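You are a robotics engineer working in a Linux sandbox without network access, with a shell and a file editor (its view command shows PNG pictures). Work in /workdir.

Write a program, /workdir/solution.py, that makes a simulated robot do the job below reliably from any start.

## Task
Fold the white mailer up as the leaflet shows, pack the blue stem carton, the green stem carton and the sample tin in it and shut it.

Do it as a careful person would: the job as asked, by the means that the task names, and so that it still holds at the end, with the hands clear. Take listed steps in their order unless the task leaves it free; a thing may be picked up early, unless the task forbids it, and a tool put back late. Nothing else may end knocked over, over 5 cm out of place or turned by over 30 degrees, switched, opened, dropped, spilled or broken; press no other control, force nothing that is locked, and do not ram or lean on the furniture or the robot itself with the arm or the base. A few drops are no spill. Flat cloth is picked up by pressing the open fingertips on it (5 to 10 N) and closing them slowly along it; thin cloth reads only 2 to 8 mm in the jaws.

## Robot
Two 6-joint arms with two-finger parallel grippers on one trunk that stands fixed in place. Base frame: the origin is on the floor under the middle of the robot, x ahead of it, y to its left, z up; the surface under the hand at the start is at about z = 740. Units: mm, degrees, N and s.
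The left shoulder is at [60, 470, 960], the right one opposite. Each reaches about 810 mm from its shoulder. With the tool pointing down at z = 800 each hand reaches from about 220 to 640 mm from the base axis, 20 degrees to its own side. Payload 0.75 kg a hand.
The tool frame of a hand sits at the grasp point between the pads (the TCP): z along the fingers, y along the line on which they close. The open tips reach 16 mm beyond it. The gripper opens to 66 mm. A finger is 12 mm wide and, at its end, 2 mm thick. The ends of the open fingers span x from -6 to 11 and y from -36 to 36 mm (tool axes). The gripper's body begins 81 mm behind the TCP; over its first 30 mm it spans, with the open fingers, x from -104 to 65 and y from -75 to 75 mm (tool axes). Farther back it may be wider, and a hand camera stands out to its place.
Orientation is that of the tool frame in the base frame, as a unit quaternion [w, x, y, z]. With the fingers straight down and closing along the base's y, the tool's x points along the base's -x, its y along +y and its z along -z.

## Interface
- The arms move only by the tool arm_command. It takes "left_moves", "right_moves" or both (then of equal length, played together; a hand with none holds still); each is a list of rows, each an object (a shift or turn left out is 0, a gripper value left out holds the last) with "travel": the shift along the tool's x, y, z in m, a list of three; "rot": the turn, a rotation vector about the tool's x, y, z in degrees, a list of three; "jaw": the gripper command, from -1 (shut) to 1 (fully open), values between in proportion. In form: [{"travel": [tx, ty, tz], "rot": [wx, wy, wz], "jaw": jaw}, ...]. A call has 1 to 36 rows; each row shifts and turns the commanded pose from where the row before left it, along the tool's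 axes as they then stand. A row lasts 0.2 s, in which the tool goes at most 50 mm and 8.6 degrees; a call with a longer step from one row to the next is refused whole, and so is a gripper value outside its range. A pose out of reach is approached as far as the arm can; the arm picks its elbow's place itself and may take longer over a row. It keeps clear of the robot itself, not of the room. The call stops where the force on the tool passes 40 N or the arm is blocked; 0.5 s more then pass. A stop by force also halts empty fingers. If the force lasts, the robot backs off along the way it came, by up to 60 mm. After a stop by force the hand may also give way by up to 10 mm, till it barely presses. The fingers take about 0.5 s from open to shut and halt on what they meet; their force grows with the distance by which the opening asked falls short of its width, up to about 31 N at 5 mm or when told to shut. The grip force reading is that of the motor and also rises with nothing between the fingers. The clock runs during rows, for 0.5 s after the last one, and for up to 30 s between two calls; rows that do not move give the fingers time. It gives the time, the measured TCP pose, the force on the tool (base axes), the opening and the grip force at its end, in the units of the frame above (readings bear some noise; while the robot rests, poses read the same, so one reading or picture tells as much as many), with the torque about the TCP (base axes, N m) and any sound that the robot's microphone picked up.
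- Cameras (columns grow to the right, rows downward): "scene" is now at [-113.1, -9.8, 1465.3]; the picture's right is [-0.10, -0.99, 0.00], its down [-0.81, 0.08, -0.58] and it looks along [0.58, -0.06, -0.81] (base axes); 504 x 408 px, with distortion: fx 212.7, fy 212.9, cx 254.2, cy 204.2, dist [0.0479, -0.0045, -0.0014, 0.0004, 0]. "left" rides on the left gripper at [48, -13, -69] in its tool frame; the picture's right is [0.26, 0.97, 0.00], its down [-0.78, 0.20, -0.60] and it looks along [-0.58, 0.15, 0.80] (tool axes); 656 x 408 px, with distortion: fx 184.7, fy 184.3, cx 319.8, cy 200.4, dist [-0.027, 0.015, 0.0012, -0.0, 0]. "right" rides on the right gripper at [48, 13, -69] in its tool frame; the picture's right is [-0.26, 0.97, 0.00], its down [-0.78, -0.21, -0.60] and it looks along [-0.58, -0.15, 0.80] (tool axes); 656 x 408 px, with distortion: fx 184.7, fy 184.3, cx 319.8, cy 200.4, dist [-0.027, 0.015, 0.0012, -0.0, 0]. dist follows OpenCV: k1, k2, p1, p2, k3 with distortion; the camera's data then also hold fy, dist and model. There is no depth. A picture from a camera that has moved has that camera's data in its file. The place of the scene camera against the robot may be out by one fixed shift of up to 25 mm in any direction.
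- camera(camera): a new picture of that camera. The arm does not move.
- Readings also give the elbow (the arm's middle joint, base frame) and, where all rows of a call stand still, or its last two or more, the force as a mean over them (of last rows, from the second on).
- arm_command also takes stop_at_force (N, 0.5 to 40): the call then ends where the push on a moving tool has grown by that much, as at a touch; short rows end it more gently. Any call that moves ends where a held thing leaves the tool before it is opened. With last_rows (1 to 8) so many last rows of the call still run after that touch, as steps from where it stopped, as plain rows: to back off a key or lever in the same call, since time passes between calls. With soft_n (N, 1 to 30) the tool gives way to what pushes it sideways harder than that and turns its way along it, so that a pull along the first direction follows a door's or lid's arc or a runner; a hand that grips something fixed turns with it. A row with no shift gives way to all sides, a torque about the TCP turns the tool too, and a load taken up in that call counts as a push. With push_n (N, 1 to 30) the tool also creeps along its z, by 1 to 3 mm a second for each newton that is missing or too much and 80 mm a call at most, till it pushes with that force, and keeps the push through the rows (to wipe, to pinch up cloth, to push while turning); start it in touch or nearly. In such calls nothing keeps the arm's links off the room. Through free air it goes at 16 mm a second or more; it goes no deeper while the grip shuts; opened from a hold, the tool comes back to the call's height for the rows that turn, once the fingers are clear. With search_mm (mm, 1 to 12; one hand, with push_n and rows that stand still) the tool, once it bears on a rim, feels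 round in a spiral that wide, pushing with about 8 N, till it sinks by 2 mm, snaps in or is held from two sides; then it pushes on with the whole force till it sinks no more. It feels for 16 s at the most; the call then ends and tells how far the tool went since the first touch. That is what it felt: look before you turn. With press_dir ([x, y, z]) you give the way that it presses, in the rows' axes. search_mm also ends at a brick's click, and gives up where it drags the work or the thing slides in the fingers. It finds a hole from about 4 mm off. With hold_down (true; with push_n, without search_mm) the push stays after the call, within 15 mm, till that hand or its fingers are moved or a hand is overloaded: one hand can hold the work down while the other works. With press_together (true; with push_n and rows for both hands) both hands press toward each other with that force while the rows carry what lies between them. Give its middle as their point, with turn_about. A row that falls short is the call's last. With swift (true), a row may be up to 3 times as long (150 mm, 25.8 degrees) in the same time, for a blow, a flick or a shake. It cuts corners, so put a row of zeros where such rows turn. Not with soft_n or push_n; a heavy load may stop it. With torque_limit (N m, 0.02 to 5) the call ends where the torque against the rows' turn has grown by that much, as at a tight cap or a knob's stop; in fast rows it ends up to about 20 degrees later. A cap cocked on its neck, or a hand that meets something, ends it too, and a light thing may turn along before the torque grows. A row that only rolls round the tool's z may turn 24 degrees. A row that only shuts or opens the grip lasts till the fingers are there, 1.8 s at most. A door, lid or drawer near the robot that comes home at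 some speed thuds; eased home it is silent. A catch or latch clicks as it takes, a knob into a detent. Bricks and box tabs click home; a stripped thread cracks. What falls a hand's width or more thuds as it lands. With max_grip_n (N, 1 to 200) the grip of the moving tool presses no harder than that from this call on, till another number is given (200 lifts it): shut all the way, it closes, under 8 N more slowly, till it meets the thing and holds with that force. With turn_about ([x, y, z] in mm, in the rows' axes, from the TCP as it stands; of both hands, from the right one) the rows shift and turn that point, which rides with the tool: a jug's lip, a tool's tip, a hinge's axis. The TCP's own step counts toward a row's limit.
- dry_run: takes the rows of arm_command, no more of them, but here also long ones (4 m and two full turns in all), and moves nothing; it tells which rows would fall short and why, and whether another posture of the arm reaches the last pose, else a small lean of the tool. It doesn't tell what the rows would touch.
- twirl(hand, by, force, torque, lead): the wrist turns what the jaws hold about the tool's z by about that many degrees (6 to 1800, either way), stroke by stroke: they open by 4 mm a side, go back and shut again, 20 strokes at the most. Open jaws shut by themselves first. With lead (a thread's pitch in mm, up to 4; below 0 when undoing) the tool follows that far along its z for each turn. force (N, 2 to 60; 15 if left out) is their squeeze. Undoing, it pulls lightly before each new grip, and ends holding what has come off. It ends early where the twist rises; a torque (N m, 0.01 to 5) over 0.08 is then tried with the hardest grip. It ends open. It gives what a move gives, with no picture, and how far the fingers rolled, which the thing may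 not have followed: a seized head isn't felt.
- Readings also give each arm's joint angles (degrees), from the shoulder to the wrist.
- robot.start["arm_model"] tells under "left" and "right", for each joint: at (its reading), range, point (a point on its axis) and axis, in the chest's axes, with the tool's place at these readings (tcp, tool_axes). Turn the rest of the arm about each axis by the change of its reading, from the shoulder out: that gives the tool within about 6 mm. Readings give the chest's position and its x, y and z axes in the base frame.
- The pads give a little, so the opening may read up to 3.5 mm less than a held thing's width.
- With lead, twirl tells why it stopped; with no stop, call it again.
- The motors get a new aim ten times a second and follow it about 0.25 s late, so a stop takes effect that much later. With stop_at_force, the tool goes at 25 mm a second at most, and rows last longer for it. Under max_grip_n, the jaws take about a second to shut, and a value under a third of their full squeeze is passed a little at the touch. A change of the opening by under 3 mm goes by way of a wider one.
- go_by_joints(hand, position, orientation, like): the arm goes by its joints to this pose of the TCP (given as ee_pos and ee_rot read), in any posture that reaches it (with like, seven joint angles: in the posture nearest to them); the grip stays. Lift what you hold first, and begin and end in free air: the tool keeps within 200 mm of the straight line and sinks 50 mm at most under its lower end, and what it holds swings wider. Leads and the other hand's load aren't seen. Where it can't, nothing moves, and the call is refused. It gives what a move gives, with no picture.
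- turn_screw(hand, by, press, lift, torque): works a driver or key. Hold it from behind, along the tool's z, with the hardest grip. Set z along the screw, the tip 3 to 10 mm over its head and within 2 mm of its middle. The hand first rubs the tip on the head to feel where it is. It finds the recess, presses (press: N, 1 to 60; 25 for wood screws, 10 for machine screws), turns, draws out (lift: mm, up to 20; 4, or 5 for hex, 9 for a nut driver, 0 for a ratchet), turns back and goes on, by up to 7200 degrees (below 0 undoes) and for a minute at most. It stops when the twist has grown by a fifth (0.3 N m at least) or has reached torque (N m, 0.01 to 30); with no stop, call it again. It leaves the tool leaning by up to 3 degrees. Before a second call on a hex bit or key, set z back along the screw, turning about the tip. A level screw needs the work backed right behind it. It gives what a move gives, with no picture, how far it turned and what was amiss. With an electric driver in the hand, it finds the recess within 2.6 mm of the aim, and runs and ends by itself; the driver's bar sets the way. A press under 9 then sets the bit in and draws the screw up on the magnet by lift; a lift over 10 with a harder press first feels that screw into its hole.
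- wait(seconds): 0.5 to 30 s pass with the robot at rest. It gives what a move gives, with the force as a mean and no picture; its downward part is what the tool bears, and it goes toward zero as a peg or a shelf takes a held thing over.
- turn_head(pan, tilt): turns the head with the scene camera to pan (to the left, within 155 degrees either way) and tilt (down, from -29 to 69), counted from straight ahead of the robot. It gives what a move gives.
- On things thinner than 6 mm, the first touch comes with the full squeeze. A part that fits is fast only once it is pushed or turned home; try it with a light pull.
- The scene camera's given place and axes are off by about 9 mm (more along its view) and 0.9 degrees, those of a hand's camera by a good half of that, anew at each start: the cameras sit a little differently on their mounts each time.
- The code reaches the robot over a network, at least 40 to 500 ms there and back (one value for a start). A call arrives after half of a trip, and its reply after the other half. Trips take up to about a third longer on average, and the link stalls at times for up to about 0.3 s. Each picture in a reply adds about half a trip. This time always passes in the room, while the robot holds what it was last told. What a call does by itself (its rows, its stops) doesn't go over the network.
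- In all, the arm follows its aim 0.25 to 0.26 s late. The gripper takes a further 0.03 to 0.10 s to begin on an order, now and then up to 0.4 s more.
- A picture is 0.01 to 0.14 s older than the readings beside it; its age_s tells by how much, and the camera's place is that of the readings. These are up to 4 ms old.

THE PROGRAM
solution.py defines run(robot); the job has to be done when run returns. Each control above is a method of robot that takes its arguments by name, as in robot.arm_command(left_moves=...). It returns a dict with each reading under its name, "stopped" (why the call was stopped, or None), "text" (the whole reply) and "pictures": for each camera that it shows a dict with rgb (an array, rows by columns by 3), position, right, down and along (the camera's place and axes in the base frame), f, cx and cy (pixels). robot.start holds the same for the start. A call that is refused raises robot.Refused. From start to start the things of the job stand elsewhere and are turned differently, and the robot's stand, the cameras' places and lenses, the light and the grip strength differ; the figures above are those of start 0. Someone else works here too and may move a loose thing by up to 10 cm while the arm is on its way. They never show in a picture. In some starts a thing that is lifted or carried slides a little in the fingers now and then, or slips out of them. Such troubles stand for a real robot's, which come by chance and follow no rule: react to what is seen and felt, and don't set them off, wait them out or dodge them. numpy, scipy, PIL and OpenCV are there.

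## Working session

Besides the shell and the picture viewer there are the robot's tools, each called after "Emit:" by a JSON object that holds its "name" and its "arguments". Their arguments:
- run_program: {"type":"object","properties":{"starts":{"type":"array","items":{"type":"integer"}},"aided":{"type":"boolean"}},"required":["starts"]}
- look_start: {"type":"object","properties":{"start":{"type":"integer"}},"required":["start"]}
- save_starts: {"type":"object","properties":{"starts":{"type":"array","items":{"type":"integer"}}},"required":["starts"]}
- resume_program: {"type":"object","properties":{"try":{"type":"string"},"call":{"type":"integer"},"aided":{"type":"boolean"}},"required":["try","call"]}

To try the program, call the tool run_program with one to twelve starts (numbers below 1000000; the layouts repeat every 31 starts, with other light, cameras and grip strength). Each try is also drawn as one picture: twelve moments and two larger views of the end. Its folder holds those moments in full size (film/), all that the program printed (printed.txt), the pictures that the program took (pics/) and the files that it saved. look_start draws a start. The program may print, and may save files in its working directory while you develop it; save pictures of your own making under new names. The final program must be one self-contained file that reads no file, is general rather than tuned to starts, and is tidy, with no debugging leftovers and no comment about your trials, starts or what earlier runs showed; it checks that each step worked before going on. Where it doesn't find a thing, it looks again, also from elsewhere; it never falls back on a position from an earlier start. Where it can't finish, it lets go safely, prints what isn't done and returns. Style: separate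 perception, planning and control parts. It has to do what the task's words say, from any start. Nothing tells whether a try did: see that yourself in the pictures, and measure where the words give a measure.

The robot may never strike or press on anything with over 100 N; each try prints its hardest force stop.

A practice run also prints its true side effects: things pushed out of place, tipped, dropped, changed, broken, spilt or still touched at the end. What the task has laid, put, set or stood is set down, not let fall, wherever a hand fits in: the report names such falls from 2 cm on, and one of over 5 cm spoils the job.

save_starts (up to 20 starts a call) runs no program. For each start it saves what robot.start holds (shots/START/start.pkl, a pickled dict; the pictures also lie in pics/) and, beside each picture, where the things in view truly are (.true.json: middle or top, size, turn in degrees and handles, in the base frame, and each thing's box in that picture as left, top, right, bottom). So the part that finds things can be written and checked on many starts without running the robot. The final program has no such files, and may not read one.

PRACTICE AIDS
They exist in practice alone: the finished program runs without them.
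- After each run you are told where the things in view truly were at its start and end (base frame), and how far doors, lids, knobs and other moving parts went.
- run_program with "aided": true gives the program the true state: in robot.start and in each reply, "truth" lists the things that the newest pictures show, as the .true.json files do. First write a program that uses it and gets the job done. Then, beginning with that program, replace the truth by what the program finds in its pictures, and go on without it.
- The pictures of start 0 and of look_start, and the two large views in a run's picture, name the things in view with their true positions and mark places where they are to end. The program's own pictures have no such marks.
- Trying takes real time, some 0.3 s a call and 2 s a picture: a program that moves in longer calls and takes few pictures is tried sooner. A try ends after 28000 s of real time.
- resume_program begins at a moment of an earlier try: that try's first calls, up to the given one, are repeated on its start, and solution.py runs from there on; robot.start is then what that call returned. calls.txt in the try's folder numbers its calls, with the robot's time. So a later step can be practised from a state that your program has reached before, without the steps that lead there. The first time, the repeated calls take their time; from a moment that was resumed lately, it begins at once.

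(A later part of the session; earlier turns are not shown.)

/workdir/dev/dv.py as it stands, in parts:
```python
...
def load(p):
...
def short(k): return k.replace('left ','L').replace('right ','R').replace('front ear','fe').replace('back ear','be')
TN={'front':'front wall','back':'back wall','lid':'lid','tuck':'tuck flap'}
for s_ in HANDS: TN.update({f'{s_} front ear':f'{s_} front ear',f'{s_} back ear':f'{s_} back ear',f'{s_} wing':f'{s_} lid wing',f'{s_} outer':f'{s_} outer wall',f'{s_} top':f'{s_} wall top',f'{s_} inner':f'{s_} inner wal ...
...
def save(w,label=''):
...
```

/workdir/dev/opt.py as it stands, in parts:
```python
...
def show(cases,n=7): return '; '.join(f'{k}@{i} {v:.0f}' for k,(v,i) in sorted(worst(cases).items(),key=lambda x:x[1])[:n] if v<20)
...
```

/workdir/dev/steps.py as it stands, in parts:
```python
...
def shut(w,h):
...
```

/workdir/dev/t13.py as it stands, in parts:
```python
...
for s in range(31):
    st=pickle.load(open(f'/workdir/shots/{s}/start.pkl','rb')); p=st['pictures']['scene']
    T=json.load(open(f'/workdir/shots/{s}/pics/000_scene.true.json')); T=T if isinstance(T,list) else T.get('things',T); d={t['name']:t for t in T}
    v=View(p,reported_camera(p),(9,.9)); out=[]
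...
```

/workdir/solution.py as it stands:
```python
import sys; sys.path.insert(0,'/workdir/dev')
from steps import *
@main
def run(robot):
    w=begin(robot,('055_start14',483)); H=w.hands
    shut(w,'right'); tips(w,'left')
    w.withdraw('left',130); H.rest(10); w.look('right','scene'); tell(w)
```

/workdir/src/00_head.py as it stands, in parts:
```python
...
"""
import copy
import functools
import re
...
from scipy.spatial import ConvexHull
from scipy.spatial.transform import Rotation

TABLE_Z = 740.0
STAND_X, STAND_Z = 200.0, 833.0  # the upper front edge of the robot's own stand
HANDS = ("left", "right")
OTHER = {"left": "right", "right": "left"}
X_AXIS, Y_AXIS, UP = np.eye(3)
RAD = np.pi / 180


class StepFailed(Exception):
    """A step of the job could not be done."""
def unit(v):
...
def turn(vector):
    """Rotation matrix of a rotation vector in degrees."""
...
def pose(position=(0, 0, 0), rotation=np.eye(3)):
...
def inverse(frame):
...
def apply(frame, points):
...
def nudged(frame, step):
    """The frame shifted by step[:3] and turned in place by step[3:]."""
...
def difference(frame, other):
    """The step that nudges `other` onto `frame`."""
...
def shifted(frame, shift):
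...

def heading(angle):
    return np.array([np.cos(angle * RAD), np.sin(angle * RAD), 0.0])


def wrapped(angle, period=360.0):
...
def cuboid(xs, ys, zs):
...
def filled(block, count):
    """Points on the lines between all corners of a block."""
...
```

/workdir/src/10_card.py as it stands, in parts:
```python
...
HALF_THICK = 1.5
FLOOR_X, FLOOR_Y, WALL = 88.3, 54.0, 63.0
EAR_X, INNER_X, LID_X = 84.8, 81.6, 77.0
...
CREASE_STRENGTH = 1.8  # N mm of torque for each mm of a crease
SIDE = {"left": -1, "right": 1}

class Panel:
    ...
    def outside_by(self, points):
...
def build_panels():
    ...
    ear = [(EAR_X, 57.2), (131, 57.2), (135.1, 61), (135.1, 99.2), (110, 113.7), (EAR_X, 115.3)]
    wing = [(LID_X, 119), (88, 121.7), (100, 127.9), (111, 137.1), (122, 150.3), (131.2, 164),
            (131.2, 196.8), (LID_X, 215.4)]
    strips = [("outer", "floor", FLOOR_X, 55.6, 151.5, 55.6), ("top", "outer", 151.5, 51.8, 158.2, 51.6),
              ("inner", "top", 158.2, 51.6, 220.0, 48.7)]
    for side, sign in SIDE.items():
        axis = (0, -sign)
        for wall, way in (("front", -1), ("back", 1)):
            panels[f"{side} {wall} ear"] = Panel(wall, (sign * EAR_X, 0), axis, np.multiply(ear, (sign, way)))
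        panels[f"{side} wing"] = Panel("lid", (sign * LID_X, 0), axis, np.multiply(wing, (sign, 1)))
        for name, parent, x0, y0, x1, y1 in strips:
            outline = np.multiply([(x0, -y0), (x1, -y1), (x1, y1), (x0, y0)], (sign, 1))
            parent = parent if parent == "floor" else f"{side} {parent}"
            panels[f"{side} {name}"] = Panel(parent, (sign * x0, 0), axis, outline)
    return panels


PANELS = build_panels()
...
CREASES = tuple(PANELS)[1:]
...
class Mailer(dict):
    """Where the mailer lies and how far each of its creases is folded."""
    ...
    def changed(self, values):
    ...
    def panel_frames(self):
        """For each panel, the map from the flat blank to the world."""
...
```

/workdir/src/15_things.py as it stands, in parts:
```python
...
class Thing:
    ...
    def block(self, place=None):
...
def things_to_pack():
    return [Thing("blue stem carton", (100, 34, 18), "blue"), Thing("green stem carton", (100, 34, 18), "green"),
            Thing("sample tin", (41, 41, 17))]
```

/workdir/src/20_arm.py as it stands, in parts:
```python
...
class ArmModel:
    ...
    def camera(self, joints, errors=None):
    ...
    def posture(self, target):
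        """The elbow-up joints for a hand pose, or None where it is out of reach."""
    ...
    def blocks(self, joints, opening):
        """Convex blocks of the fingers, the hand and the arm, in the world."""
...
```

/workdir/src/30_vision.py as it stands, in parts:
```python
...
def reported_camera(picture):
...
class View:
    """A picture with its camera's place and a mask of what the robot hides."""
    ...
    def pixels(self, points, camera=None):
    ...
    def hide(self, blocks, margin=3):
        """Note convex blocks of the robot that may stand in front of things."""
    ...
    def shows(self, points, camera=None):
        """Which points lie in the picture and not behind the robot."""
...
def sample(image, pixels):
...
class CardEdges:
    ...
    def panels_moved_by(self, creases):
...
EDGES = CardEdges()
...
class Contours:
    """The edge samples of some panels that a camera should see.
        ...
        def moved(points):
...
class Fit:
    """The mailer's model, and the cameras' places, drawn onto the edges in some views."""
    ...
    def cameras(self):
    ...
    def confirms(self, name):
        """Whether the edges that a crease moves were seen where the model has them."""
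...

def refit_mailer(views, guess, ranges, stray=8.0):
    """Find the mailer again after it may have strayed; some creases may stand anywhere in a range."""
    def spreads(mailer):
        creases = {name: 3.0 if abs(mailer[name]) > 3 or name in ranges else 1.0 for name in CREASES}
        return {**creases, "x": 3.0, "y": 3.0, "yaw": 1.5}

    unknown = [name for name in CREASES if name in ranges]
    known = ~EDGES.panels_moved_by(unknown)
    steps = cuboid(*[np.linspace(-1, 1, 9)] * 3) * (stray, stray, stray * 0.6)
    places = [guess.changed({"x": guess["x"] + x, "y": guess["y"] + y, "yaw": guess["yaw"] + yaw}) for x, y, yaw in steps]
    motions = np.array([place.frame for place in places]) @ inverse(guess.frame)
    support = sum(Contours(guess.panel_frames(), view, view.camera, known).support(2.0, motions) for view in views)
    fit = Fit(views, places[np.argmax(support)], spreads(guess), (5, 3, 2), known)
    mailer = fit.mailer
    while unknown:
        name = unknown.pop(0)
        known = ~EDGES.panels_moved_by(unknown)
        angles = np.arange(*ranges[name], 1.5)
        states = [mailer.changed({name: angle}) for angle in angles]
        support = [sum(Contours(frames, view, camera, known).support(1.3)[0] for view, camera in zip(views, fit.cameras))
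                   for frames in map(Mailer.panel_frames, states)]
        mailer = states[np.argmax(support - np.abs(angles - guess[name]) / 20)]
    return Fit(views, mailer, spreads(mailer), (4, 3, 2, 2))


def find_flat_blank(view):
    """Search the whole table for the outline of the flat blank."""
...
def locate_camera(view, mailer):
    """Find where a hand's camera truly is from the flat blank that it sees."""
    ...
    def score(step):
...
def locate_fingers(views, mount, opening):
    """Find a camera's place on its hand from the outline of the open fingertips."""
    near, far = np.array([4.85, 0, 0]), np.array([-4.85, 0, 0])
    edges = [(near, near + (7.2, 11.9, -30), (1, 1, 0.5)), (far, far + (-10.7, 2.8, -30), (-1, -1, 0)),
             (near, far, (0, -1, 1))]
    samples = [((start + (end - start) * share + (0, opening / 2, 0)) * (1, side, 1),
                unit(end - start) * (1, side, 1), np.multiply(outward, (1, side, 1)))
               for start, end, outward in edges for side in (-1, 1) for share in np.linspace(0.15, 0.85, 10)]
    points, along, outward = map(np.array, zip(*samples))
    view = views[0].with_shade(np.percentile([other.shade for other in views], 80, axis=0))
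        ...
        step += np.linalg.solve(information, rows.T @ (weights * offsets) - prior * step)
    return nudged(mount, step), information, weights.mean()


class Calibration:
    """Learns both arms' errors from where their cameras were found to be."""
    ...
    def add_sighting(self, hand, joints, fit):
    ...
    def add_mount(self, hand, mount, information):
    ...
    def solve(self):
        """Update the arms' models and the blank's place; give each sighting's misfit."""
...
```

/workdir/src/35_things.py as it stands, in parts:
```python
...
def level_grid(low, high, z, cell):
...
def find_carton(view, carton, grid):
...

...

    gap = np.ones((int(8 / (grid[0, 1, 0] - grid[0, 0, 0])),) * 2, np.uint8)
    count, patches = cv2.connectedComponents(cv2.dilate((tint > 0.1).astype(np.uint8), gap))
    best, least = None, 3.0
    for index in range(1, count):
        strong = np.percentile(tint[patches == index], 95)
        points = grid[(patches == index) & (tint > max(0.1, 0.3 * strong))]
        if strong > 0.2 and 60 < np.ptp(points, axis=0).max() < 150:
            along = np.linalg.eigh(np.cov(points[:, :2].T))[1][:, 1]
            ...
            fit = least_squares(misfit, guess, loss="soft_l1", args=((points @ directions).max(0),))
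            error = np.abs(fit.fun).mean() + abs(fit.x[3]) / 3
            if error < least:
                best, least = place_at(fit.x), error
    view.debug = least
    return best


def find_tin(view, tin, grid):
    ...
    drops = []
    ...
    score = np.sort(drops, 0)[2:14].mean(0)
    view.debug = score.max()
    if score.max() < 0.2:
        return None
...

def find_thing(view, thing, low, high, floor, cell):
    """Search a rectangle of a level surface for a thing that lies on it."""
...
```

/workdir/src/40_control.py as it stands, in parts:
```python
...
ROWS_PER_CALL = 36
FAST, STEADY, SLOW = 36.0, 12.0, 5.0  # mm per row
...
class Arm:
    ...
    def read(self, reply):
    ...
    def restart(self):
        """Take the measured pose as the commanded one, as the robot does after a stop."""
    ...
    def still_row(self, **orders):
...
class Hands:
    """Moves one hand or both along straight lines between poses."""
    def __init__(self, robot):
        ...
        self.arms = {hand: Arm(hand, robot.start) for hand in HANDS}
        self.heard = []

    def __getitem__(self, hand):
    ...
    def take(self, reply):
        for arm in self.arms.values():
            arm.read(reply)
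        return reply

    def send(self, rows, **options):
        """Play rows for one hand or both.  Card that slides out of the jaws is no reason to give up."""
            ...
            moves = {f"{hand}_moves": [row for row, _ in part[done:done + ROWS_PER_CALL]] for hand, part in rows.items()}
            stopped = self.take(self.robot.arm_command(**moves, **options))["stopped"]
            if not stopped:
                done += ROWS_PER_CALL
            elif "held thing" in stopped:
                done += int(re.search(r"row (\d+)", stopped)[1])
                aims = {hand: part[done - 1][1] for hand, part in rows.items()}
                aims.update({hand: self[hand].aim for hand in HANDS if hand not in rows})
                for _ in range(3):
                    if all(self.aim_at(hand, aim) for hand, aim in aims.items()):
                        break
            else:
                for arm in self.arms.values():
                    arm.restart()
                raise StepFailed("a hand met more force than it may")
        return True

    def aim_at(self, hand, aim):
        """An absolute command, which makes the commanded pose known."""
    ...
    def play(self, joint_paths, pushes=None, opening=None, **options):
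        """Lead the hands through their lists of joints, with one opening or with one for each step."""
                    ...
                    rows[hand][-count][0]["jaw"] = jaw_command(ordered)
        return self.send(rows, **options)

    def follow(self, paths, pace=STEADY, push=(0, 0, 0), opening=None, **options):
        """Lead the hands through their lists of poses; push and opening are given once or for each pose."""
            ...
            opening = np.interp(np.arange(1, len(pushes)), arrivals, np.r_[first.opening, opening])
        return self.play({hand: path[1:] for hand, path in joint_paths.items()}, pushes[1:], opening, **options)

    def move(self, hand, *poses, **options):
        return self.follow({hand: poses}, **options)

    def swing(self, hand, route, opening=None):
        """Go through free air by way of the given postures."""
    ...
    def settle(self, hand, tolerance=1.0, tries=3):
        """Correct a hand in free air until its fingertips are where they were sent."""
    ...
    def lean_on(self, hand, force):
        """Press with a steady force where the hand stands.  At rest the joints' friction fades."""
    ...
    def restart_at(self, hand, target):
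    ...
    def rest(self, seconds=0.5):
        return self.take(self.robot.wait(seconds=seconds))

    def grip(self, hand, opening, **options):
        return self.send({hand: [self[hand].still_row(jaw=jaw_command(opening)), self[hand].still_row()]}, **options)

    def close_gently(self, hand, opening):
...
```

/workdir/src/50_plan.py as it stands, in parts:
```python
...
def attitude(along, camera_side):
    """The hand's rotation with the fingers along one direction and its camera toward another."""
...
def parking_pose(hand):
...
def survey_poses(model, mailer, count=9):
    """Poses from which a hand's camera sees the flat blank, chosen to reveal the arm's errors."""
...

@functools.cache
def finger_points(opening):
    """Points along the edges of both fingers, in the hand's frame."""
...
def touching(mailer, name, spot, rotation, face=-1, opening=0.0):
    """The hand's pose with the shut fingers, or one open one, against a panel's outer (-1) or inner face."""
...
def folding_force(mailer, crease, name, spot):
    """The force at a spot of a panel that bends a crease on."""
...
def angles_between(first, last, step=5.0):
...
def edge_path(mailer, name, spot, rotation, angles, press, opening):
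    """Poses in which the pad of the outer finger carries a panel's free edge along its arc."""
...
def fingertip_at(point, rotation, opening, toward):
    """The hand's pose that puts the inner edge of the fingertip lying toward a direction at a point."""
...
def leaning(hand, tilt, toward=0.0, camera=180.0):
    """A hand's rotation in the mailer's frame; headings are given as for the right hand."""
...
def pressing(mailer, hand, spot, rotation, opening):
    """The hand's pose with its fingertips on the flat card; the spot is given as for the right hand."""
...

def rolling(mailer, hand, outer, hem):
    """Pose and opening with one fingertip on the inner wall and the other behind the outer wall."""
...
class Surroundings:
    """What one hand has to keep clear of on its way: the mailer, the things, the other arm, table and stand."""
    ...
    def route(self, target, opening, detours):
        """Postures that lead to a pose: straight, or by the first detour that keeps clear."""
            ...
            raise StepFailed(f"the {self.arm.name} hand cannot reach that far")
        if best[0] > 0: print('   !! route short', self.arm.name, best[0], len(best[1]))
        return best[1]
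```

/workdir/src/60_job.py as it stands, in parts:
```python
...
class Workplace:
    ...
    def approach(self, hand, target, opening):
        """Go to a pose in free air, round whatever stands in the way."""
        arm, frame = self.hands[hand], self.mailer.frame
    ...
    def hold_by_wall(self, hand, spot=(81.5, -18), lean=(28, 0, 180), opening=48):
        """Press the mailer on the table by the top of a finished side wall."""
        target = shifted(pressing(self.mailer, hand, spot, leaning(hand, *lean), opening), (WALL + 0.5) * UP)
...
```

View /workdir/pics/m.png

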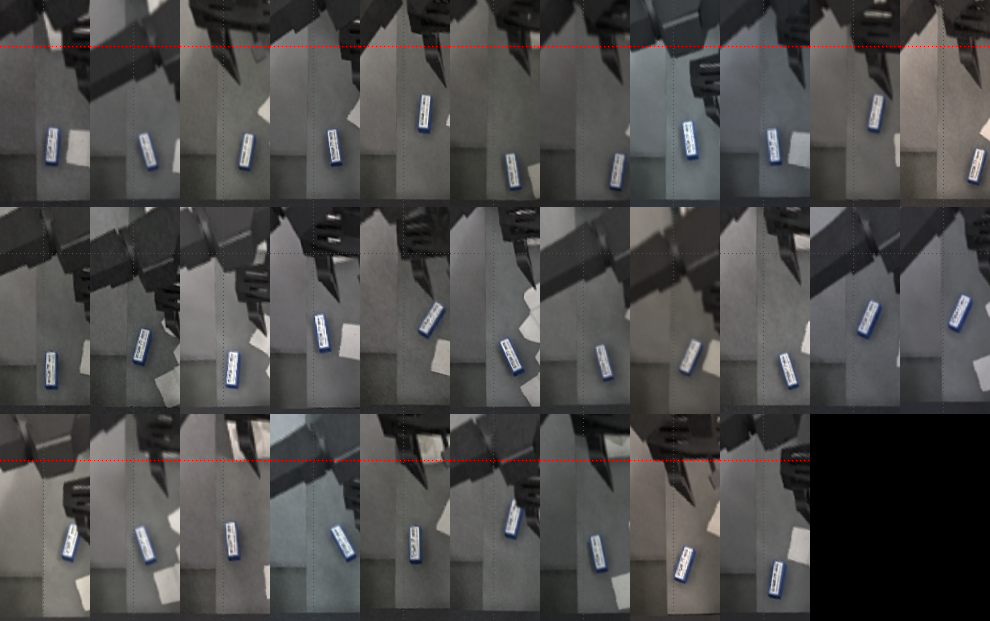

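```bash
cd /workdir/dev && cat > t14.py <<'EOF'
from dv import *
import json
from PIL import Image
from scipy.ndimage import gaussian_filter
rows=[]
for s in (0,1,2,5,7,8,9,17,18,22,27,29):
    st=pickle.load(open(f'/workdir/shots/{s}/start.pkl','rb')); p=st['pictures']['scene']
    T=json.load(open(f'/workdir/shots/{s}/pics/000_scene.true.json')); T=T if isinstance(T,list) else T.get('things',T); d={t['name']:t for t in T}
    v=View(p,reported_camera(p),(9,.9)); col=[]
    for n in('green stem carton','blue stem carton'):
        c=np.array(d[n]['centre']); g=level_grid(c-100,c+100,758,2); px=v.pixels(g)
        rgb=np.array([sample(gaussian_filter(v.rgb[...,i]+12.,.6),px) for i in range(3)]); L=np.log(rgb); r,gr,b=L-np.median((L-L.mean(0)).reshape(3,-1),1)[:,None,None]
        t=np.minimum(gr-r,1.5*(gr-b)) if n[0]=='g' else np.minimum(b-r,1.5*(b-gr))/1.8
        col+=[np.moveaxis(rgb,0,2).clip(0,255),np.stack([(t>.1)*255,(t>.05)*160,(t*500).clip(0,255)],-1)]
    rows.append(np.concatenate(col))
Image.fromarray(np.concatenate(rows,1).astype(np.uint8)).save('/workdir/pics/m.png')
EOF
python3 t14.py
```

```text
(no output)
```

View /workdir/pics/m.png

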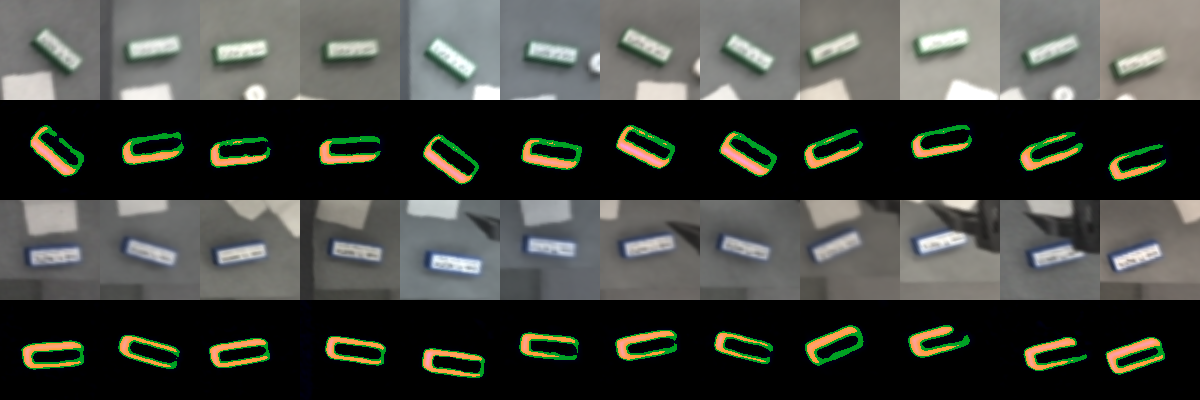

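```bash
cd /workdir && python3 - <<'EOF'
p='src/35_things.py'; s=open(p).read()
s=s.replace("cv2.dilate((tint > 0.1)","cv2.dilate((tint > 0.06)").replace("max(0.1, 0.3 * strong)","max(0.06, 0.17 * strong)").replace("strong > 0.2 and","strong > 0.15 and").replace("abs(fit.x[3]) / 3","abs(fit.x[3]) / 4")
open(p,'w').write(s)
EOF
cd dev && python3 t13.py | awk -F'|' '{printf "%s|%s|%s  ", $1,$2,$3; if (NR%3==0) print ""}'; echo; cat > t15.py <<'EOF'
from dv import *
TR={'b':None,'g':(411,-459,-29),'s':(474,-349,0)}
for run,b in (('009',(433,169,9)),('050',(558,166,0)),('056',(558,166,0))):
    L=load(glob.glob(f'/workdir/runs/{run}*/log.pkl')[0]); TR['b']=b; pic=None
    w=pickle.load(open('/workdir/runs/009_start14/ck_67.pkl','rb'))[0]; cnt=0
    for n,k,r in L:
        if n=='camera': pic=r['pictures'][k['camera']]
        if n=='note' and k['name']=='view' and k['cam']!='scene' and cnt<18:
            cnt+=1; h=k['cam']; m=w.hands[h].model; v=View(pic,m.camera(k['arms'][h][1]),(1,1))
            for hh,(_,j,o) in k['arms'].items(): bl=w.hands[hh].model.blocks(j,o); v.hide(bl[:4] if hh==h else bl)
            out=[]
            for th in things_to_pack():
                t=np.array(TR[th.name[0]],float); vis=v.shows(th.block(pose((t[0],t[1],740),turn(UP*t[2])))).mean()
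                if vis<.4: continue
                pl=find_thing(v,th,t-130,t+130,740,1.0)
                out.append(f'{th.name[0]} vis {vis:.1f} {v.debug:.2f} '+('NONE' if pl is None else f"{pl[0,3]-t[0]:.1f},{pl[1,3]-t[1]:.1f}"+(f",{wrapped(np.arctan2(pl[1,0],pl[0,0])/RAD-t[2],180):.1f}" if th.colour else '')))
            if out: print(run,h[0],*out,sep=' | ')
EOF
python3 t15.py
```

```text
0 | b 1.60 11,11,0 | g 1.94 18,-3,2   1 | b 1.42 3,5,-0 | g 1.43 9,-8,2   2 | b 1.44 -16,7,-0 | g 1.37 -17,-0,2   
3 | b 1.25 -23,-34,-1 | g 1.12 -21,-47,1   4 | b 1.18 14,5,-0 | g 1.12 8,1,-0   5 | b 1.65 15,2,-1 | g 1.20 4,-5,-1   
6 | b 1.51 17,-0,0 | g 1.69 18,-9,1   7 | b 1.41 11,28,-2 | g 1.59 5,14,0   8 | b 1.32 2,-6,-3 | g 1.08 7,2,0   
9 | b 1.41 -1,-9,-3 | g 1.18 -5,-12,-1   10 | b 0.96 -9,-19,-1 | g 1.00 -10,-15,1   11 | b 1.40 27,-5,-0 | g 1.77 33,-19,1   
12 | b 1.09 11,-18,-1 | g 1.58 4,-20,-1   13 | b 1.12 3,14,-0 | g 1.60 17,3,1   14 | b 1.44 8,-6,-1 | g 2.10 7,-10,-0   
15 | b 1.49 4,-3,-2 | g 2.69 -9,6,6   16 | b 1.39 23,13,0 | g 1.17 28,4,2   17 | b 1.02 -9,-4,1 | g 1.13 0,3,1   
18 | b 1.48 -28,-9,-2 | g 1.45 -32,-6,-0   19 | b 1.43 7,1,1 | g 1.32 8,6,2   20 | b 1.34 7,21,-1 | g 1.54 1,14,-0   
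21 | b 1.24 11,-14,-0 | g 3.00 NONE   22 | b 2.21 -19,-16,1 | g 1.20 -13,-21,1   23 | b 1.53 20,-6,-0 | g 1.44 20,-8,2   
24 | b 1.50 10,17,-0 | g 1.35 9,7,2   25 | b 1.63 17,10,3 | g 1.42 19,10,1   26 | b 1.38 19,4,-2 | g 1.09 18,-2,0   
27 | b 2.20 15,10,-1 | g 1.92 6,-2,2   28 | b 1.51 5,13,-1 | g 1.51 15,9,0   29 | b 1.33 -25,13,1 | g 1.86 -21,20,2   
30 | b 1.55 24,25,0 | g 2.53 23,23,4   
009 | r | s vis 1.0 0.76 2.5,3.4
009 | r | b vis 1.0 3.00 NONE
009 | r | b vis 1.0 1.58 -1.9,8.9,2.8 | s vis 0.6 0.40 3.0,6.7
009 | r | b vis 0.5 3.00 NONE
009 | r | b vis 0.9 3.00 NONE | s vis 1.0 0.78 2.1,4.7
009 | r | b vis 0.8 1.80 -4.2,3.0,-1.3
009 | r | b vis 0.6 3.00 NONE | s vis 1.0 0.75 2.5,4.2
009 | r | g vis 1.0 2.26 2.7,5.6,5.8 | s vis 1.0 0.71 2.0,4.5
009 | l | b vis 1.0 3.00 NONE
009 | l | g vis 0.5 3.00 NONE | s vis 1.0 0.71 2.4,4.5
009 | l | s vis 1.0 0.69 2.9,4.1
009 | l | g vis 1.0 3.00 NONE | s vis 1.0 0.65 1.8,5.0
009 | l | g vis 0.9 3.00 NONE
009 | l | b vis 1.0 3.00 NONE
050 | l | b vis 0.8 1.46 -1.5,2.9,3.1
050 | l | b vis 0.5 3.00 NONE
050 | l | b vis 1.0 0.59 -0.7,5.0,0.7
050 | l | b vis 1.0 0.77 -1.2,5.0,0.3
050 | l | g vis 0.5 3.00 NONE
056 | r | g vis 1.0 3.00 NONE
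056 | r | g vis 1.0 3.00 NONE
```

```bash
cd /workdir && cat runs/*/out.txt | grep '>>' | sed -E 's/^ *>> [0-9]+ //; s/[0-9]+(\.[0-9]+)?/N/g' | sort | uniq -c | sort -rn | cut -c1-330 | head -20; for r in 045 046 047 049 050 051 052 054; do echo "== $r"; sed -n '5,30p' runs/${r}_start14/solution.py | cut -c1-220; done; cat runs/045_start14/out.txt | cut -c1-250
```

```text
     92 stops so far: N, the hardest at N N
      7 stopped in row N (right hand): the force on the tool passed its limit at N N (the readings are from after the stop); the commanded pose is now the measured one
      3 right hand out of reach, approached as far as the arm can: row N (row N: the arm would meet the other arm; short by N mm and N degrees)
      2 right hand out of reach, approached as far as the arm can: row N (row N: the arm would meet the robot's body; short by N mm and N degrees)
      2 heard: click, click
      1 left hand out of reach, approached as far as the arm can: row N (row N: joint N at its end (N is at the shoulder); short by N mm and N degrees)
== 045
    w=begin(robot,('035_start14',179)); H=w.hands
    DRY[:]=[{'back':89},{'front':89},{'right back ear':-20,'right front ear':-20},{'right back ear':80},{'right front ear':80},{},{'right outer':30},{'right outer':50}]
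    w.hold_down('left',(145,0),(40,0,180),height=60)
    over_back(w,153); over_front(w,153); save(w)
    w.withdraw('left',100)
    w.approach('right',w.mailer.frame@pose((190,0,110),leaning('right',35,0,180)),66); w.look('right')
    w.hold_down('left',(52,-12),(26,-15,90),30,170)
    ear(w,'right','back'); ear(w,'right','front'); save(w)
    w.brace('left',(3,0,0)); lift_side(w,'right'); roll(w,'right',True); save(w)
    for wall in ('back','front'):
        if w.mailer[wall]<86: repush(w,'right',wall)
    w.look('left'); roll(w,'right'); save(w)
== 046
    w=begin(robot,('045_start14',210)); H=w.hands
    w.robot.truth['white mailer right back ear']['now']=-36.5; sync(w)
    DRY[:]=[{},{'right back ear':80},{'right front ear':85,'front':76,'back':80},{},{'right outer':30},{'right outer':50}]
    w.withdraw('left',100)
    w.approach('right',w.mailer.frame@pose((190,0,110),leaning('right',35,0,180)),66); w.look('right')
    w.hold_down('left',(52,-12),(26,-15,90),30,170)
    ear(w,'right','back'); ear(w,'right','front'); save(w)
    w.brace('left',(3,0,0)); lift_side(w,'right'); roll(w,'right',True); save(w)
    for wall in ('back','front'):
        if w.mailer[wall]<86: repush(w,'right',wall)
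    w.look('left'); save(w); roll(w,'right'); save(w)
== 047
    w=begin(robot,('046_start14',280)); H=w.hands; h='right'
    DRY[:]=[{},{'right outer':35}]
    w.lift_edge(h,f'{h} outer',(220*SIDE[h],0),leaning(h,12.4,0,270),78,8)
    H.move(h,shifted(H[h].goal_pose,50*UP+25*SIDE[h]*w.mailer.frame[:3,0])); H.rest(1); w.look(h,'left','scene')
    w.mailer['right outer']=min(w.mailer['right outer'],38); save(w)
    roll(w,'right'); save(w)
== 049
    w=begin(robot,('048_start14',298)); H=w.hands; h='right'
    def at(x,z,tilt=0): return w.mailer.frame@pose((x,-7,z),turn(X_AXIS*11)@leaning(h,tilt,0,90))
    H.move(h,at(76,6,6),pace=3,opening=[30]); st(w,h,'low')
    H.move(h,at(85,6,3),pace=1.5,opening=[0]); st(w,h,'shut'); H.grip(h,0); st(w,h)
    for tilt in (-5,3,-5,3,-5,0):
        H.move(h,at(85,6,tilt)); st(w,h,f'tilt{tilt}')
    H.close_gently(h,20); st(w,h,'open'); H.grip(h,40); H.rest(2); st(w,h,'open')
    w.view('left'); save(w)
== 050
    w=begin(robot,('049_start14',311)); H=w.hands; h='left'
    w.mailer=w.mailer.changed({'right outer':90,'right top':81,'right inner':99,'right back ear':90,'right front ear':90})
    w.withdraw('right',110); w.withdraw('left',110)
    w.approach(h,w.mailer.frame@pose((-190,0,110),leaning(h,35,0,180)),66); w.look(h,'scene',expect={'left back ear':-20,'left front ear':-20})
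    w.hold_by_wall('right'); st(w,'right'); P(clear(w,{'right':(H['right'].pose,48)}))
    ear(w,h,'back'); st(w,'right'); ear(w,h,'front'); st(w,'right'); save(w)
    for wall in ('back','front'):
        if w.mailer[wall]<86: repush(w,h,wall); w.mailer[wall]=88
    w.brace('right',(-3,0,0)); lift_side(w,h); st(w,'right'); save(w)
    roll_to(w,h,(30,50,70,90,110,130,150)); st(w,'right'); lock(w,h)
    w.mailer=w.mailer.changed({'left outer':90,'left top':81,'left inner':99,'left back ear':90,'left front ear':90}); H.grip(h,66); w.look(h,'scene'); save(w)
== 051
    w=begin(robot,('050_start14',391)); H=w.hands
    w.brace('right',(0,0,0))
    prefold_tuck(w,'left'); wing(w,'left'); save(w)
    w.withdraw('right',130); w.hold_by_wall('left',(81.5,-25),(32,0,180),40); w.look('right'); wing(w,'right'); save(w)
    w.withdraw('left',100); w.hold_by_wall('left',(85,-5),(30,0,270),0); w.look('right'); save(w)
    lower_lid(w,'right'); save(w); tuck_in(w,'right'); save(w); press_lid(w,'right')
    w.withdraw('left',130); H.rest(5); w.look('right','scene')
== 052
    w=begin(robot,('051_start14',425)); H=w.hands
    w.withdraw('right',130); w.approach('right',w.mailer.frame@pose((190,0,110),leaning('right',35,0,180)),66); w.look('right')
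    w.hold_by_wall('left',(-25,-54-63*np.cos(w.mailer['front']*RAD)),(22,-50,90),0); tips(w,'left'); P(clear(w,{'left':(H['left'].pose,0)})); w.look('right'); wing(w,'right'); save(w)
    w.withdraw('left',100); w.hold_by_wall('left',(84,0),(30,0,270),0); tips(w,'left'); P(clear(w,{'left':(H['left'].pose,0)})); w.look('right'); save(w)
    tuck_in(w,'right'); save(w); press_lid(w,'right')
    w.withdraw('left',130); H.rest(5); w.look('right','scene')
== 054
    w=begin(robot,('052_start14',450)); H=w.hands
    w.withdraw('left',100); w.look('right','scene'); w.hold_by_wall('left',(84,0),(30,0,270),0); tips(w,'left'); H.rest(3); tips(w,'left'); w.look('right','scene'); save(w)
    lower_lid(w,'right'); tips(w,'left'); save(w)
    if w.mailer['lid']<35: return
    tuck_in(w,'right'); tips(w,'left'); save(w); press_lid(w,'right')
    w.withdraw('left',130); H.rest(5); w.look('right','scene')
resumed 355.90 355.90 0.02
  !! 183 right far -45
  !! 184 right far -56
  !! 185 right far -46
186 tuck/lid/back ? 2 141 e[1,-5,6] @ 393.00 -13.00 -90.00 0
191 145/5 147/3 | 149/4 | 150/5 153/3 |
{back 160.8, lid -0.5, front 48.2, Lbe -72.3}
     right tip [11.  -4.9 23.6] goal [10.   5.7 28.6] F [-6.  1. 14.] w 0.00
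194 tuck/lid/back 1 2 97 e[2,-1,1] @ 392.00 -13.00 -90.00 0
197 look 0.87 {x 391.7, y -9.8, z 741.5, yaw -89.7, front 48.1, back 96.2, lid 1.6, tuck 0.9, Lbe -36.5, Ltop 1.4, Rfe 14.4, Rbe -72.3, Rwing -0.8}
201 Lfe/front -4 138 e[3,-1,0] @ 393.00 -13.00 -90.00 0
204 142/-1 | 145/-1 | 148/1 |
{front 150.4, Lfe -34.7, Rfe -34.5}
     right tip [-39.7 -11.9  25.6] goal [-42.   -7.1  26.8] F [ 7. -6. 17.] w 0.00
206 front 89 e[1,-1,1] @ 393.00 -13.00 -90.00 0
210 look 0.79 {x 392.9, y -9.9, z 741.5, yaw -89.6, front 88.6, back 91.4, lid 1.3, tuck 0.9, Lfe -15.4, Lbe -36.5, Ltop 1.4, Rfe -14.4, Rbe -72.3, Rwing -0.8}
CHECKPOINT  045_start14 210
214 look 0.75 {x 392.4, y -8.8, z 741.5, yaw -89.6, front 88.6, back 91.4, lid 1.3, tuck 0.9, Lfe -15.4, Lbe -36.5, Ltop 0.6, Rfe -14.4, Rbe -72.3, Rwing -0.8, Rtop 1.2, Rinner 1.2}
r.f--Rbe 0; r.f+-Rbe -0; r.rail-Rwing -5
227 Rbe/back 14 92 e[0,0,2] | 4 92 e[1,-1,0] | 4 92 e[1,-2,0] | 4 92 e[0,-2,1] | 4 92 e[1,-3,0] | 4 92 e[0,2,3] | 4 92 e[0,3,3] @ 411.00 -3.00 -77.00 0
229 Rbe/back 4 92 e[1,-1,0] @ 411.00 -3.00 -77.00 0
233 look 0.72 {x 410.3, z 741.5, yaw -76.3, front 83.8, back 91.6, lid 27.5, tuck 0.9, Lfe -15.4, Lbe -32.2, Lwing -1.5, Louter 0.4, Ltop 0.5, Rfe -14.7, Rbe 3.7, Rwing 11.5, Rtop 0.7, Rinner 0.8}
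r.f--Rfe -0; r.rail-lid -9; r.rail-tuck 4; r.rail-Rwing -17; r.cam-tuck 2
240 Rfe/front 10 92 e[0,-2,1] | 45 94 e[3,-1,0] | 85 92 e[1,-1,2] | 116 81 e[4,0,2] | 152 76 e[1,-5,-1] @ 411.00 -4.00 -77.00 0
242 Rfe/front 88 76 e[0,-1,0] @ 411.00 -4.00 -77.00 0
246 look 0.79 {x 410.2, y -0.4, z 741.5, yaw -75.9, front 75.8, back 80.2, lid 9.5, tuck 0.9, Lfe -15.3, Lbe -32.3, Lwing -1.5, Louter 0.4, Ltop 0.5, Rfe 88.4, Rbe 3.7, Rwing 49.2, Rtop 0.7, Rinner 0.8}
CHECKPOINT  045_start14 246
249 look 0.88 {x 410.8, z 741.5, yaw -76.0, front 75.8, back 80.2, lid 9.5, tuck 0.9, Lfe -15.3, Lbe -32.3, Lwing -1.5, Louter 0.4, Ltop 0.5, Rfe 88.4, Rbe 3.7, Rwing 49.2, Rtop 0.7, Rinner 0.8}
255 Router ? e[1,-2,0] @ 412.00 -4.00 -76.00 0
259 look 0.74 {x 412.2, y -0.9, z 741.5, yaw -75.1, front 75.8, back 80.2, lid 8.2, tuck 0.8, Lfe -15.3, Lbe -32.3, Lwing -1.4, Louter 0.3, Ltop 0.5, Rfe 88.4, Rbe 3.7, Rwing 49.1, Router 0.4, Rtop 0.7, Rinner -1.1}
EXC StepFailed('the right hand cannot reach that far') ['dv.py:154', 'solution.py:13', 'steps.py:56', '40_control.py:188', '40_control.py:181']
```

```bash
cd /workdir && mkdir -p old && cp -r src dev old/ && python3 - <<'EOF'
import re
def sub(p,a,b):
    s=open(p).read(); assert a in s,(p,a); open(p,'w').write(s.replace(a,b))
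sub('src/35_things.py',"    best, least = None, 3.0\n","    best, least = None, 2 + 0.6 * np.linalg.norm(grid.mean((0, 1)) - eye) / view.focal[0]\n")
sub('src/35_things.py',"    view.debug = least\n","")
sub('src/35_things.py',"    view.debug = score.max()\n","")
sub('src/35_things.py',"score.max() < 0.2","score.max() < 0.3")
sub('src/00_head.py','''def heading(angle):
    return np.array([np.cos(angle * RAD), np.sin(angle * RAD), 0.0])
''','''def backed(frame, distance):
    return shifted(frame, -distance * frame[:3, 2])


def distance(frame, other):
    return np.linalg.norm((frame - other)[:3, 3])


def heading(angle):
    return np.array([np.cos(angle * RAD), np.sin(angle * RAD), 0.0])


def bearing(vector):
    return np.arctan2(vector[1], vector[0]) / RAD


def blend(table, key):
    """A table's value at a key, interpolated between its entries."""
    keys = sorted(table)
    return np.apply_along_axis(lambda values: np.interp(key, keys, values), 0, [table[each] for each in keys])[()]
'''.replace("def backed(frame, distance):\n    return shifted(frame, -distance *","def backed(frame, length):\n    return shifted(frame, -length *"))
sub('src/00_head.py','TABLE_Z = 740.0\n','TABLE_Z = 740.0\nTABLE_CORNERS = (200.0, -640.0), (720.0, 260.0)\n')
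# control
sub('src/40_control.py','        self.heard = []\n','        self.clicks = 0\n')
sub('src/40_control.py','''            arm.read(reply)
        return reply
''','''            arm.read(reply)
        self.clicks += "".join(re.findall(r"heard: .*", reply["text"])).count("click")
        return reply
''')
sub('src/40_control.py','''            stopped = self.take(self.robot.arm_command(**moves, **options))["stopped"]
            if not stopped:
                done += ROWS_PER_CALL
            elif "held thing" in stopped:
                done += int(re.search(r"row (\\d+)", stopped)[1])
                aims = {hand: part[done - 1][1] for hand, part in rows.items()}
                aims.update({hand: self[hand].aim for hand in HANDS if hand not in rows})
                for _ in range(3):
                    if all(self.aim_at(hand, aim) for hand, aim in aims.items()):
                        break
            else:
                for arm in self.arms.values():
                    arm.restart()
                raise StepFailed("a hand met more force than it may")
        return True
''','''            reply = self.take(self.robot.arm_command(**moves, **options))
            stopped = reply["stopped"]
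            if stopped and "held thing" not in stopped:
                for arm in self.arms.values():
                    arm.restart()
                raise StepFailed("a hand met more force than it may")
            done = min(count, done + (int(re.search(r"row (\\d+)", stopped)[1]) if stopped else ROWS_PER_CALL))
            if stopped or "out of reach" in reply["text"]:
                aims = {hand: part[done - 1][1] for hand, part in rows.items()}
                aims.update({hand: self[hand].aim for hand in HANDS if stopped and hand not in rows})
                for _ in range(3):
                    if all(self.aim_at(hand, aim) for hand, aim in aims.items()):
                        break
''')
s=open('src/40_control.py').read()
for k in ('self.send(rows, **options)','self.play({hand: path','self.follow({hand: poses}','self.send({hand: [self[hand].still_row(jaw','self.take(self.robot.wait'): s=s.replace('return '+k,k)
open('src/40_control.py','w').write(s)
# vision: wide search
sub('src/30_vision.py','''    steps = cuboid(*[np.linspace(-1, 1, 9)] * 3) * (stray, stray, stray * 0.6)
    places = [guess.changed({"x": guess["x"] + x, "y": guess["y"] + y, "yaw": guess["yaw"] + yaw}) for x, y, yaw in steps]
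    motions = np.array([place.frame for place in places]) @ inverse(guess.frame)
    support = sum(Contours(guess.panel_frames(), view, view.camera, known).support(2.0, motions) for view in views)
    fit = Fit(views, places[np.argmax(support)], spreads(guess), (5, 3, 2), known)
''','''    fit = Fit(views, best_place(views, guess, known, np.linspace(-8, 8, 9), np.linspace(-5, 5, 9)), spreads(guess), (5, 3, 2), known)
''')
sub('src/30_vision.py','''def refit_mailer(views, guess, ranges, stray=8.0):
''','''def best_place(views, guess, panels, shifts, turns):
    """The mailer after the shift and turn on the table that the views bear out best."""
    steps = cuboid(shifts, shifts, turns)
    frame, contours = guess.frame, [Contours(guess.panel_frames(), view, view.camera, panels) for view in views]
    motions = np.array([nudged(frame, np.array([x, y, 0, 0, 0, yaw])) for x, y, yaw in steps]) @ inverse(frame)
    support = [sum(seen.support(2.0, part) for seen in contours) for part in np.array_split(motions, len(shifts))]
    x, y, yaw = steps[np.argmax(np.concatenate(support))]
    return guess.changed({"x": guess["x"] + x, "y": guess["y"] + y, "yaw": guess["yaw"] + yaw})


def search_mailer(view, guess, unknown):
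    """Find the mailer in a view from afar after it has been moved."""
    known = ~EDGES.panels_moved_by(unknown)
    rough = best_place([view], guess, known, np.arange(-120, 121, 8), np.arange(-44, 45, 4))
    return best_place([view], rough, known, np.arange(-9, 10, 3), np.arange(-6, 7, 2))


def refit_mailer(views, guess, ranges):
''')
sub('src/50_plan.py',"        if best[0] > 0: print('   !! route short', self.arm.name, best[0], len(best[1]))\n","")
s=open('src/50_plan.py').read()
a=s.index('def rolling('); b=s.index('@functools.cache\ndef panel_points')
open('src/50_plan.py','w').write(s[:a]+s[b:])
EOF
cat > src/55_folds.py <<'EOF'
# ======================================================================
# Planning: the folds
# ======================================================================
# Spots, leans and headings are given as for the right hand.

WAY = {"front": -1, "back": 1}


class Stroke:
    """The way of shut fingers that push a panel round its crease.

    Tables give, against the panel's angle, the hand's lean, the share of the
    folding force that the arm aims ahead for, and how other creases give way.
    """

    def __init__(self, mailer, hand, name, spot, leans, effort, giving=(), face=-1):
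        self.mailer, self.hand, self.name, self.face = mailer, hand, name, face
        self.spot = SIDE[hand] * spot[0], spot[1]
        self.leans, self.effort, self.giving = leans, effort, dict(giving)

    def state(self, angle):
        return self.mailer.changed({self.name: angle, **{name: blend(table, angle) for name, table in self.giving.items()}})

    def pose(self, angle):
        return touching(self.state(angle), self.name, self.spot, leaning(self.hand, *blend(self.leans, angle)), self.face)

    def force(self, angle):
        return -self.face * blend(self.effort, angle) * folding_force(self.state(angle), self.name, self.name, self.spot)


def wall_stroke(mailer, wall):
    if wall == "back":
        return Stroke(mailer, "right", wall, (10, 110), {0: (22, 20, 180)}, {0: 1})
    return Stroke(mailer, "right", wall, (-42, -108), {0: (12, -50, 180)}, {60: 0, 100: 1, 135: 1.2, 150: 1.3})


def ear_stroke(mailer, hand, wall):
    name = f"{hand} {wall} ear"
    leans = {"back": {0: (50, 5, 152), 90: (48, -6, 160), 148: (46, -17, 155)},
             "front": {0: (38, 10, 170), 90: (42, -5, 185), 148: (25, 0, 180)}}[wall]
    giving = {wall: {min(mailer[name], 20): mailer[wall], 40: 93, 90: 89, 148: 80} if mailer[name] < 40 else {0: mailer[wall]}}
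    return Stroke(mailer, hand, name, (123, WAY[wall] * 80), leans, {0: 0, 140: 1.4}, giving)


def wing_stroke(mailer, hand):
    name = f"{hand} wing"
    sway = {0: 0, 15: 9, 60: 6, 90: 0, 140: -7} if mailer[name] < 30 else {mailer[name]: 0, 140: -7}
    return Stroke(mailer, hand, name, (118, 160), {0: (55, 28, 180), 90: (55, 10, 180), 148: (58, 0, 180)},
                  {0: 0, 40: 1}, {"lid": {angle: mailer["lid"] + by for angle, by in sway.items()}})


def lid_back_stroke(mailer, hand):
    return Stroke(mailer, hand, "lid", (30, 208), {-55: (28, -90, 200), 0: (52, -85, 200)}, {-15: 1, 0: 0}, face=1)


def lid_down_stroke(mailer, hand):
    return Stroke(mailer, hand, "lid", (26, 210), {0: (62, 19, 270), 60: (25, 10, 270)}, {0: 0, 10: 1})


def wall_angle(mailer, wall, hand_pose):
    """The angle at which a wall stands when the fingertips bear on its outer face."""
    _, y, z = (inverse(mailer.frame) @ hand_pose)[:3, 3]
    return bearing((WAY[wall] * y - FLOOR_Y, z)) - 2.7


def viewpoint(mailer, hand):
    height = 110 if not 40 < mailer[f"{hand} outer"] < 80 else 150
    return mailer.frame @ pose((SIDE[hand] * 190, 0, height), leaning(hand, 35, 0, 180))


WEDGE_STANCE = attitude((-1.45, 0, -1), -Y_AXIS)
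WEDGE_Y = {"front": -109, "back": 103}


def wedging(mailer, x, y, z):
    """The right hand's pose with the tip of its lower finger at a point, ready to slide under the card."""
    return mailer.frame @ fingertip_at(np.array((x, y, z), float), WEDGE_STANCE, FULL_OPENING, -UP)


def prying(mailer, wall, angle, x):
    """The right hand's pose with its lower finger behind a rising wall."""
    rotation = turn(X_AXIS * WAY[wall] * 0.6 * max(0, angle - 15)) @ WEDGE_STANCE
    return touching(mailer.changed({wall: angle}), wall, (x, WEDGE_Y[wall]), rotation, opening=FULL_OPENING)


def laying_back_wall(mailer):
    """Poses that hook the right hand behind the lid and lay it over with the back wall, and their pushes."""
    def hook(back, gap=13):
        frame = mailer.changed({"back": back, "lid": mailer["lid"] + (back - first) / 5}).panel_frames()["tuck"]
        rotation = mailer.frame[:3, :3] @ leaning("right", *blend({40: (58, -24), 90: (32, 0)}, back))
        return pose(apply(frame, (48, 279.2, -HALF_THICK)) + 36 * rotation[:, 2] + gap * mailer.frame[:3, 1], rotation)

    first = mailer["back"]
    path = [hook(first, 26)] + [hook(back) for back in angles_between(first, max(first, 90), 15)]
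    path += [touching(mailer.changed({"back": back, "lid": lid}), name, (10, y), leaning("right", 22, 20))
             for back, lid, name, y in ((115, 8, "tuck", 234), (124, 8, "lid", 204), (134, 6, "lid", 164),
                                        (141, 3, "lid", 129), (143, 0, "back", 110))]
    return path, np.outer([0] * (len(path) - 4) + [1, 2, 4, 6], -UP)


def righting(mailer, hand, wall, angle, gap=0.0):
    """A hand's pose with its fingertips behind a wall that leans outward, or behind the lid on it."""
    name, spot, lean = {"front": ("front", (55, -110, -5.5), (30, 0, 180)), "back": ("lid", (62, 215, -9.5), (42, 10, 180))}[wall]
    point = apply(mailer.changed({wall: angle}).panel_frames()[name], np.multiply(spot, (SIDE[hand], 1, 1)) - gap * UP)
    return pose(point, mailer.frame[:3, :3] @ leaning(hand, *lean))


def with_side(mailer, hand, outer, hem):
    return mailer.changed({f"{hand} outer": outer, f"{hand} top": hem / 2, f"{hand} inner": hem / 2})


def rolling(mailer, hand, outer, hem):
    """Pose and opening with one fingertip on the inner wall and the other behind the outer wall."""
    frame = inverse(mailer.frame) @ with_side(mailer, hand, outer, hem).panel_frames()[f"{hand} inner"]
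    tip = apply(frame, (SIDE[hand] * 204, -7, -HALF_THICK - np.interp(hem, (0, 90), (2, 1))))
    tilt = np.interp(hem, (100, 170), (22, 0))
    span = (FLOOR_X + HALF_THICK + WALL * np.cos(outer * RAD) - abs(tip[0])) / np.cos(tilt * RAD)
    opening = FULL_OPENING if hem < 90 else min(FULL_OPENING, span)
    rotation = turn(X_AXIS * 11) @ leaning(hand, tilt, 0, np.interp(outer, (45, 90), (65, 90)))
    return mailer.frame @ fingertip_at(tip, rotation, opening, -SIDE[hand] * X_AXIS), opening


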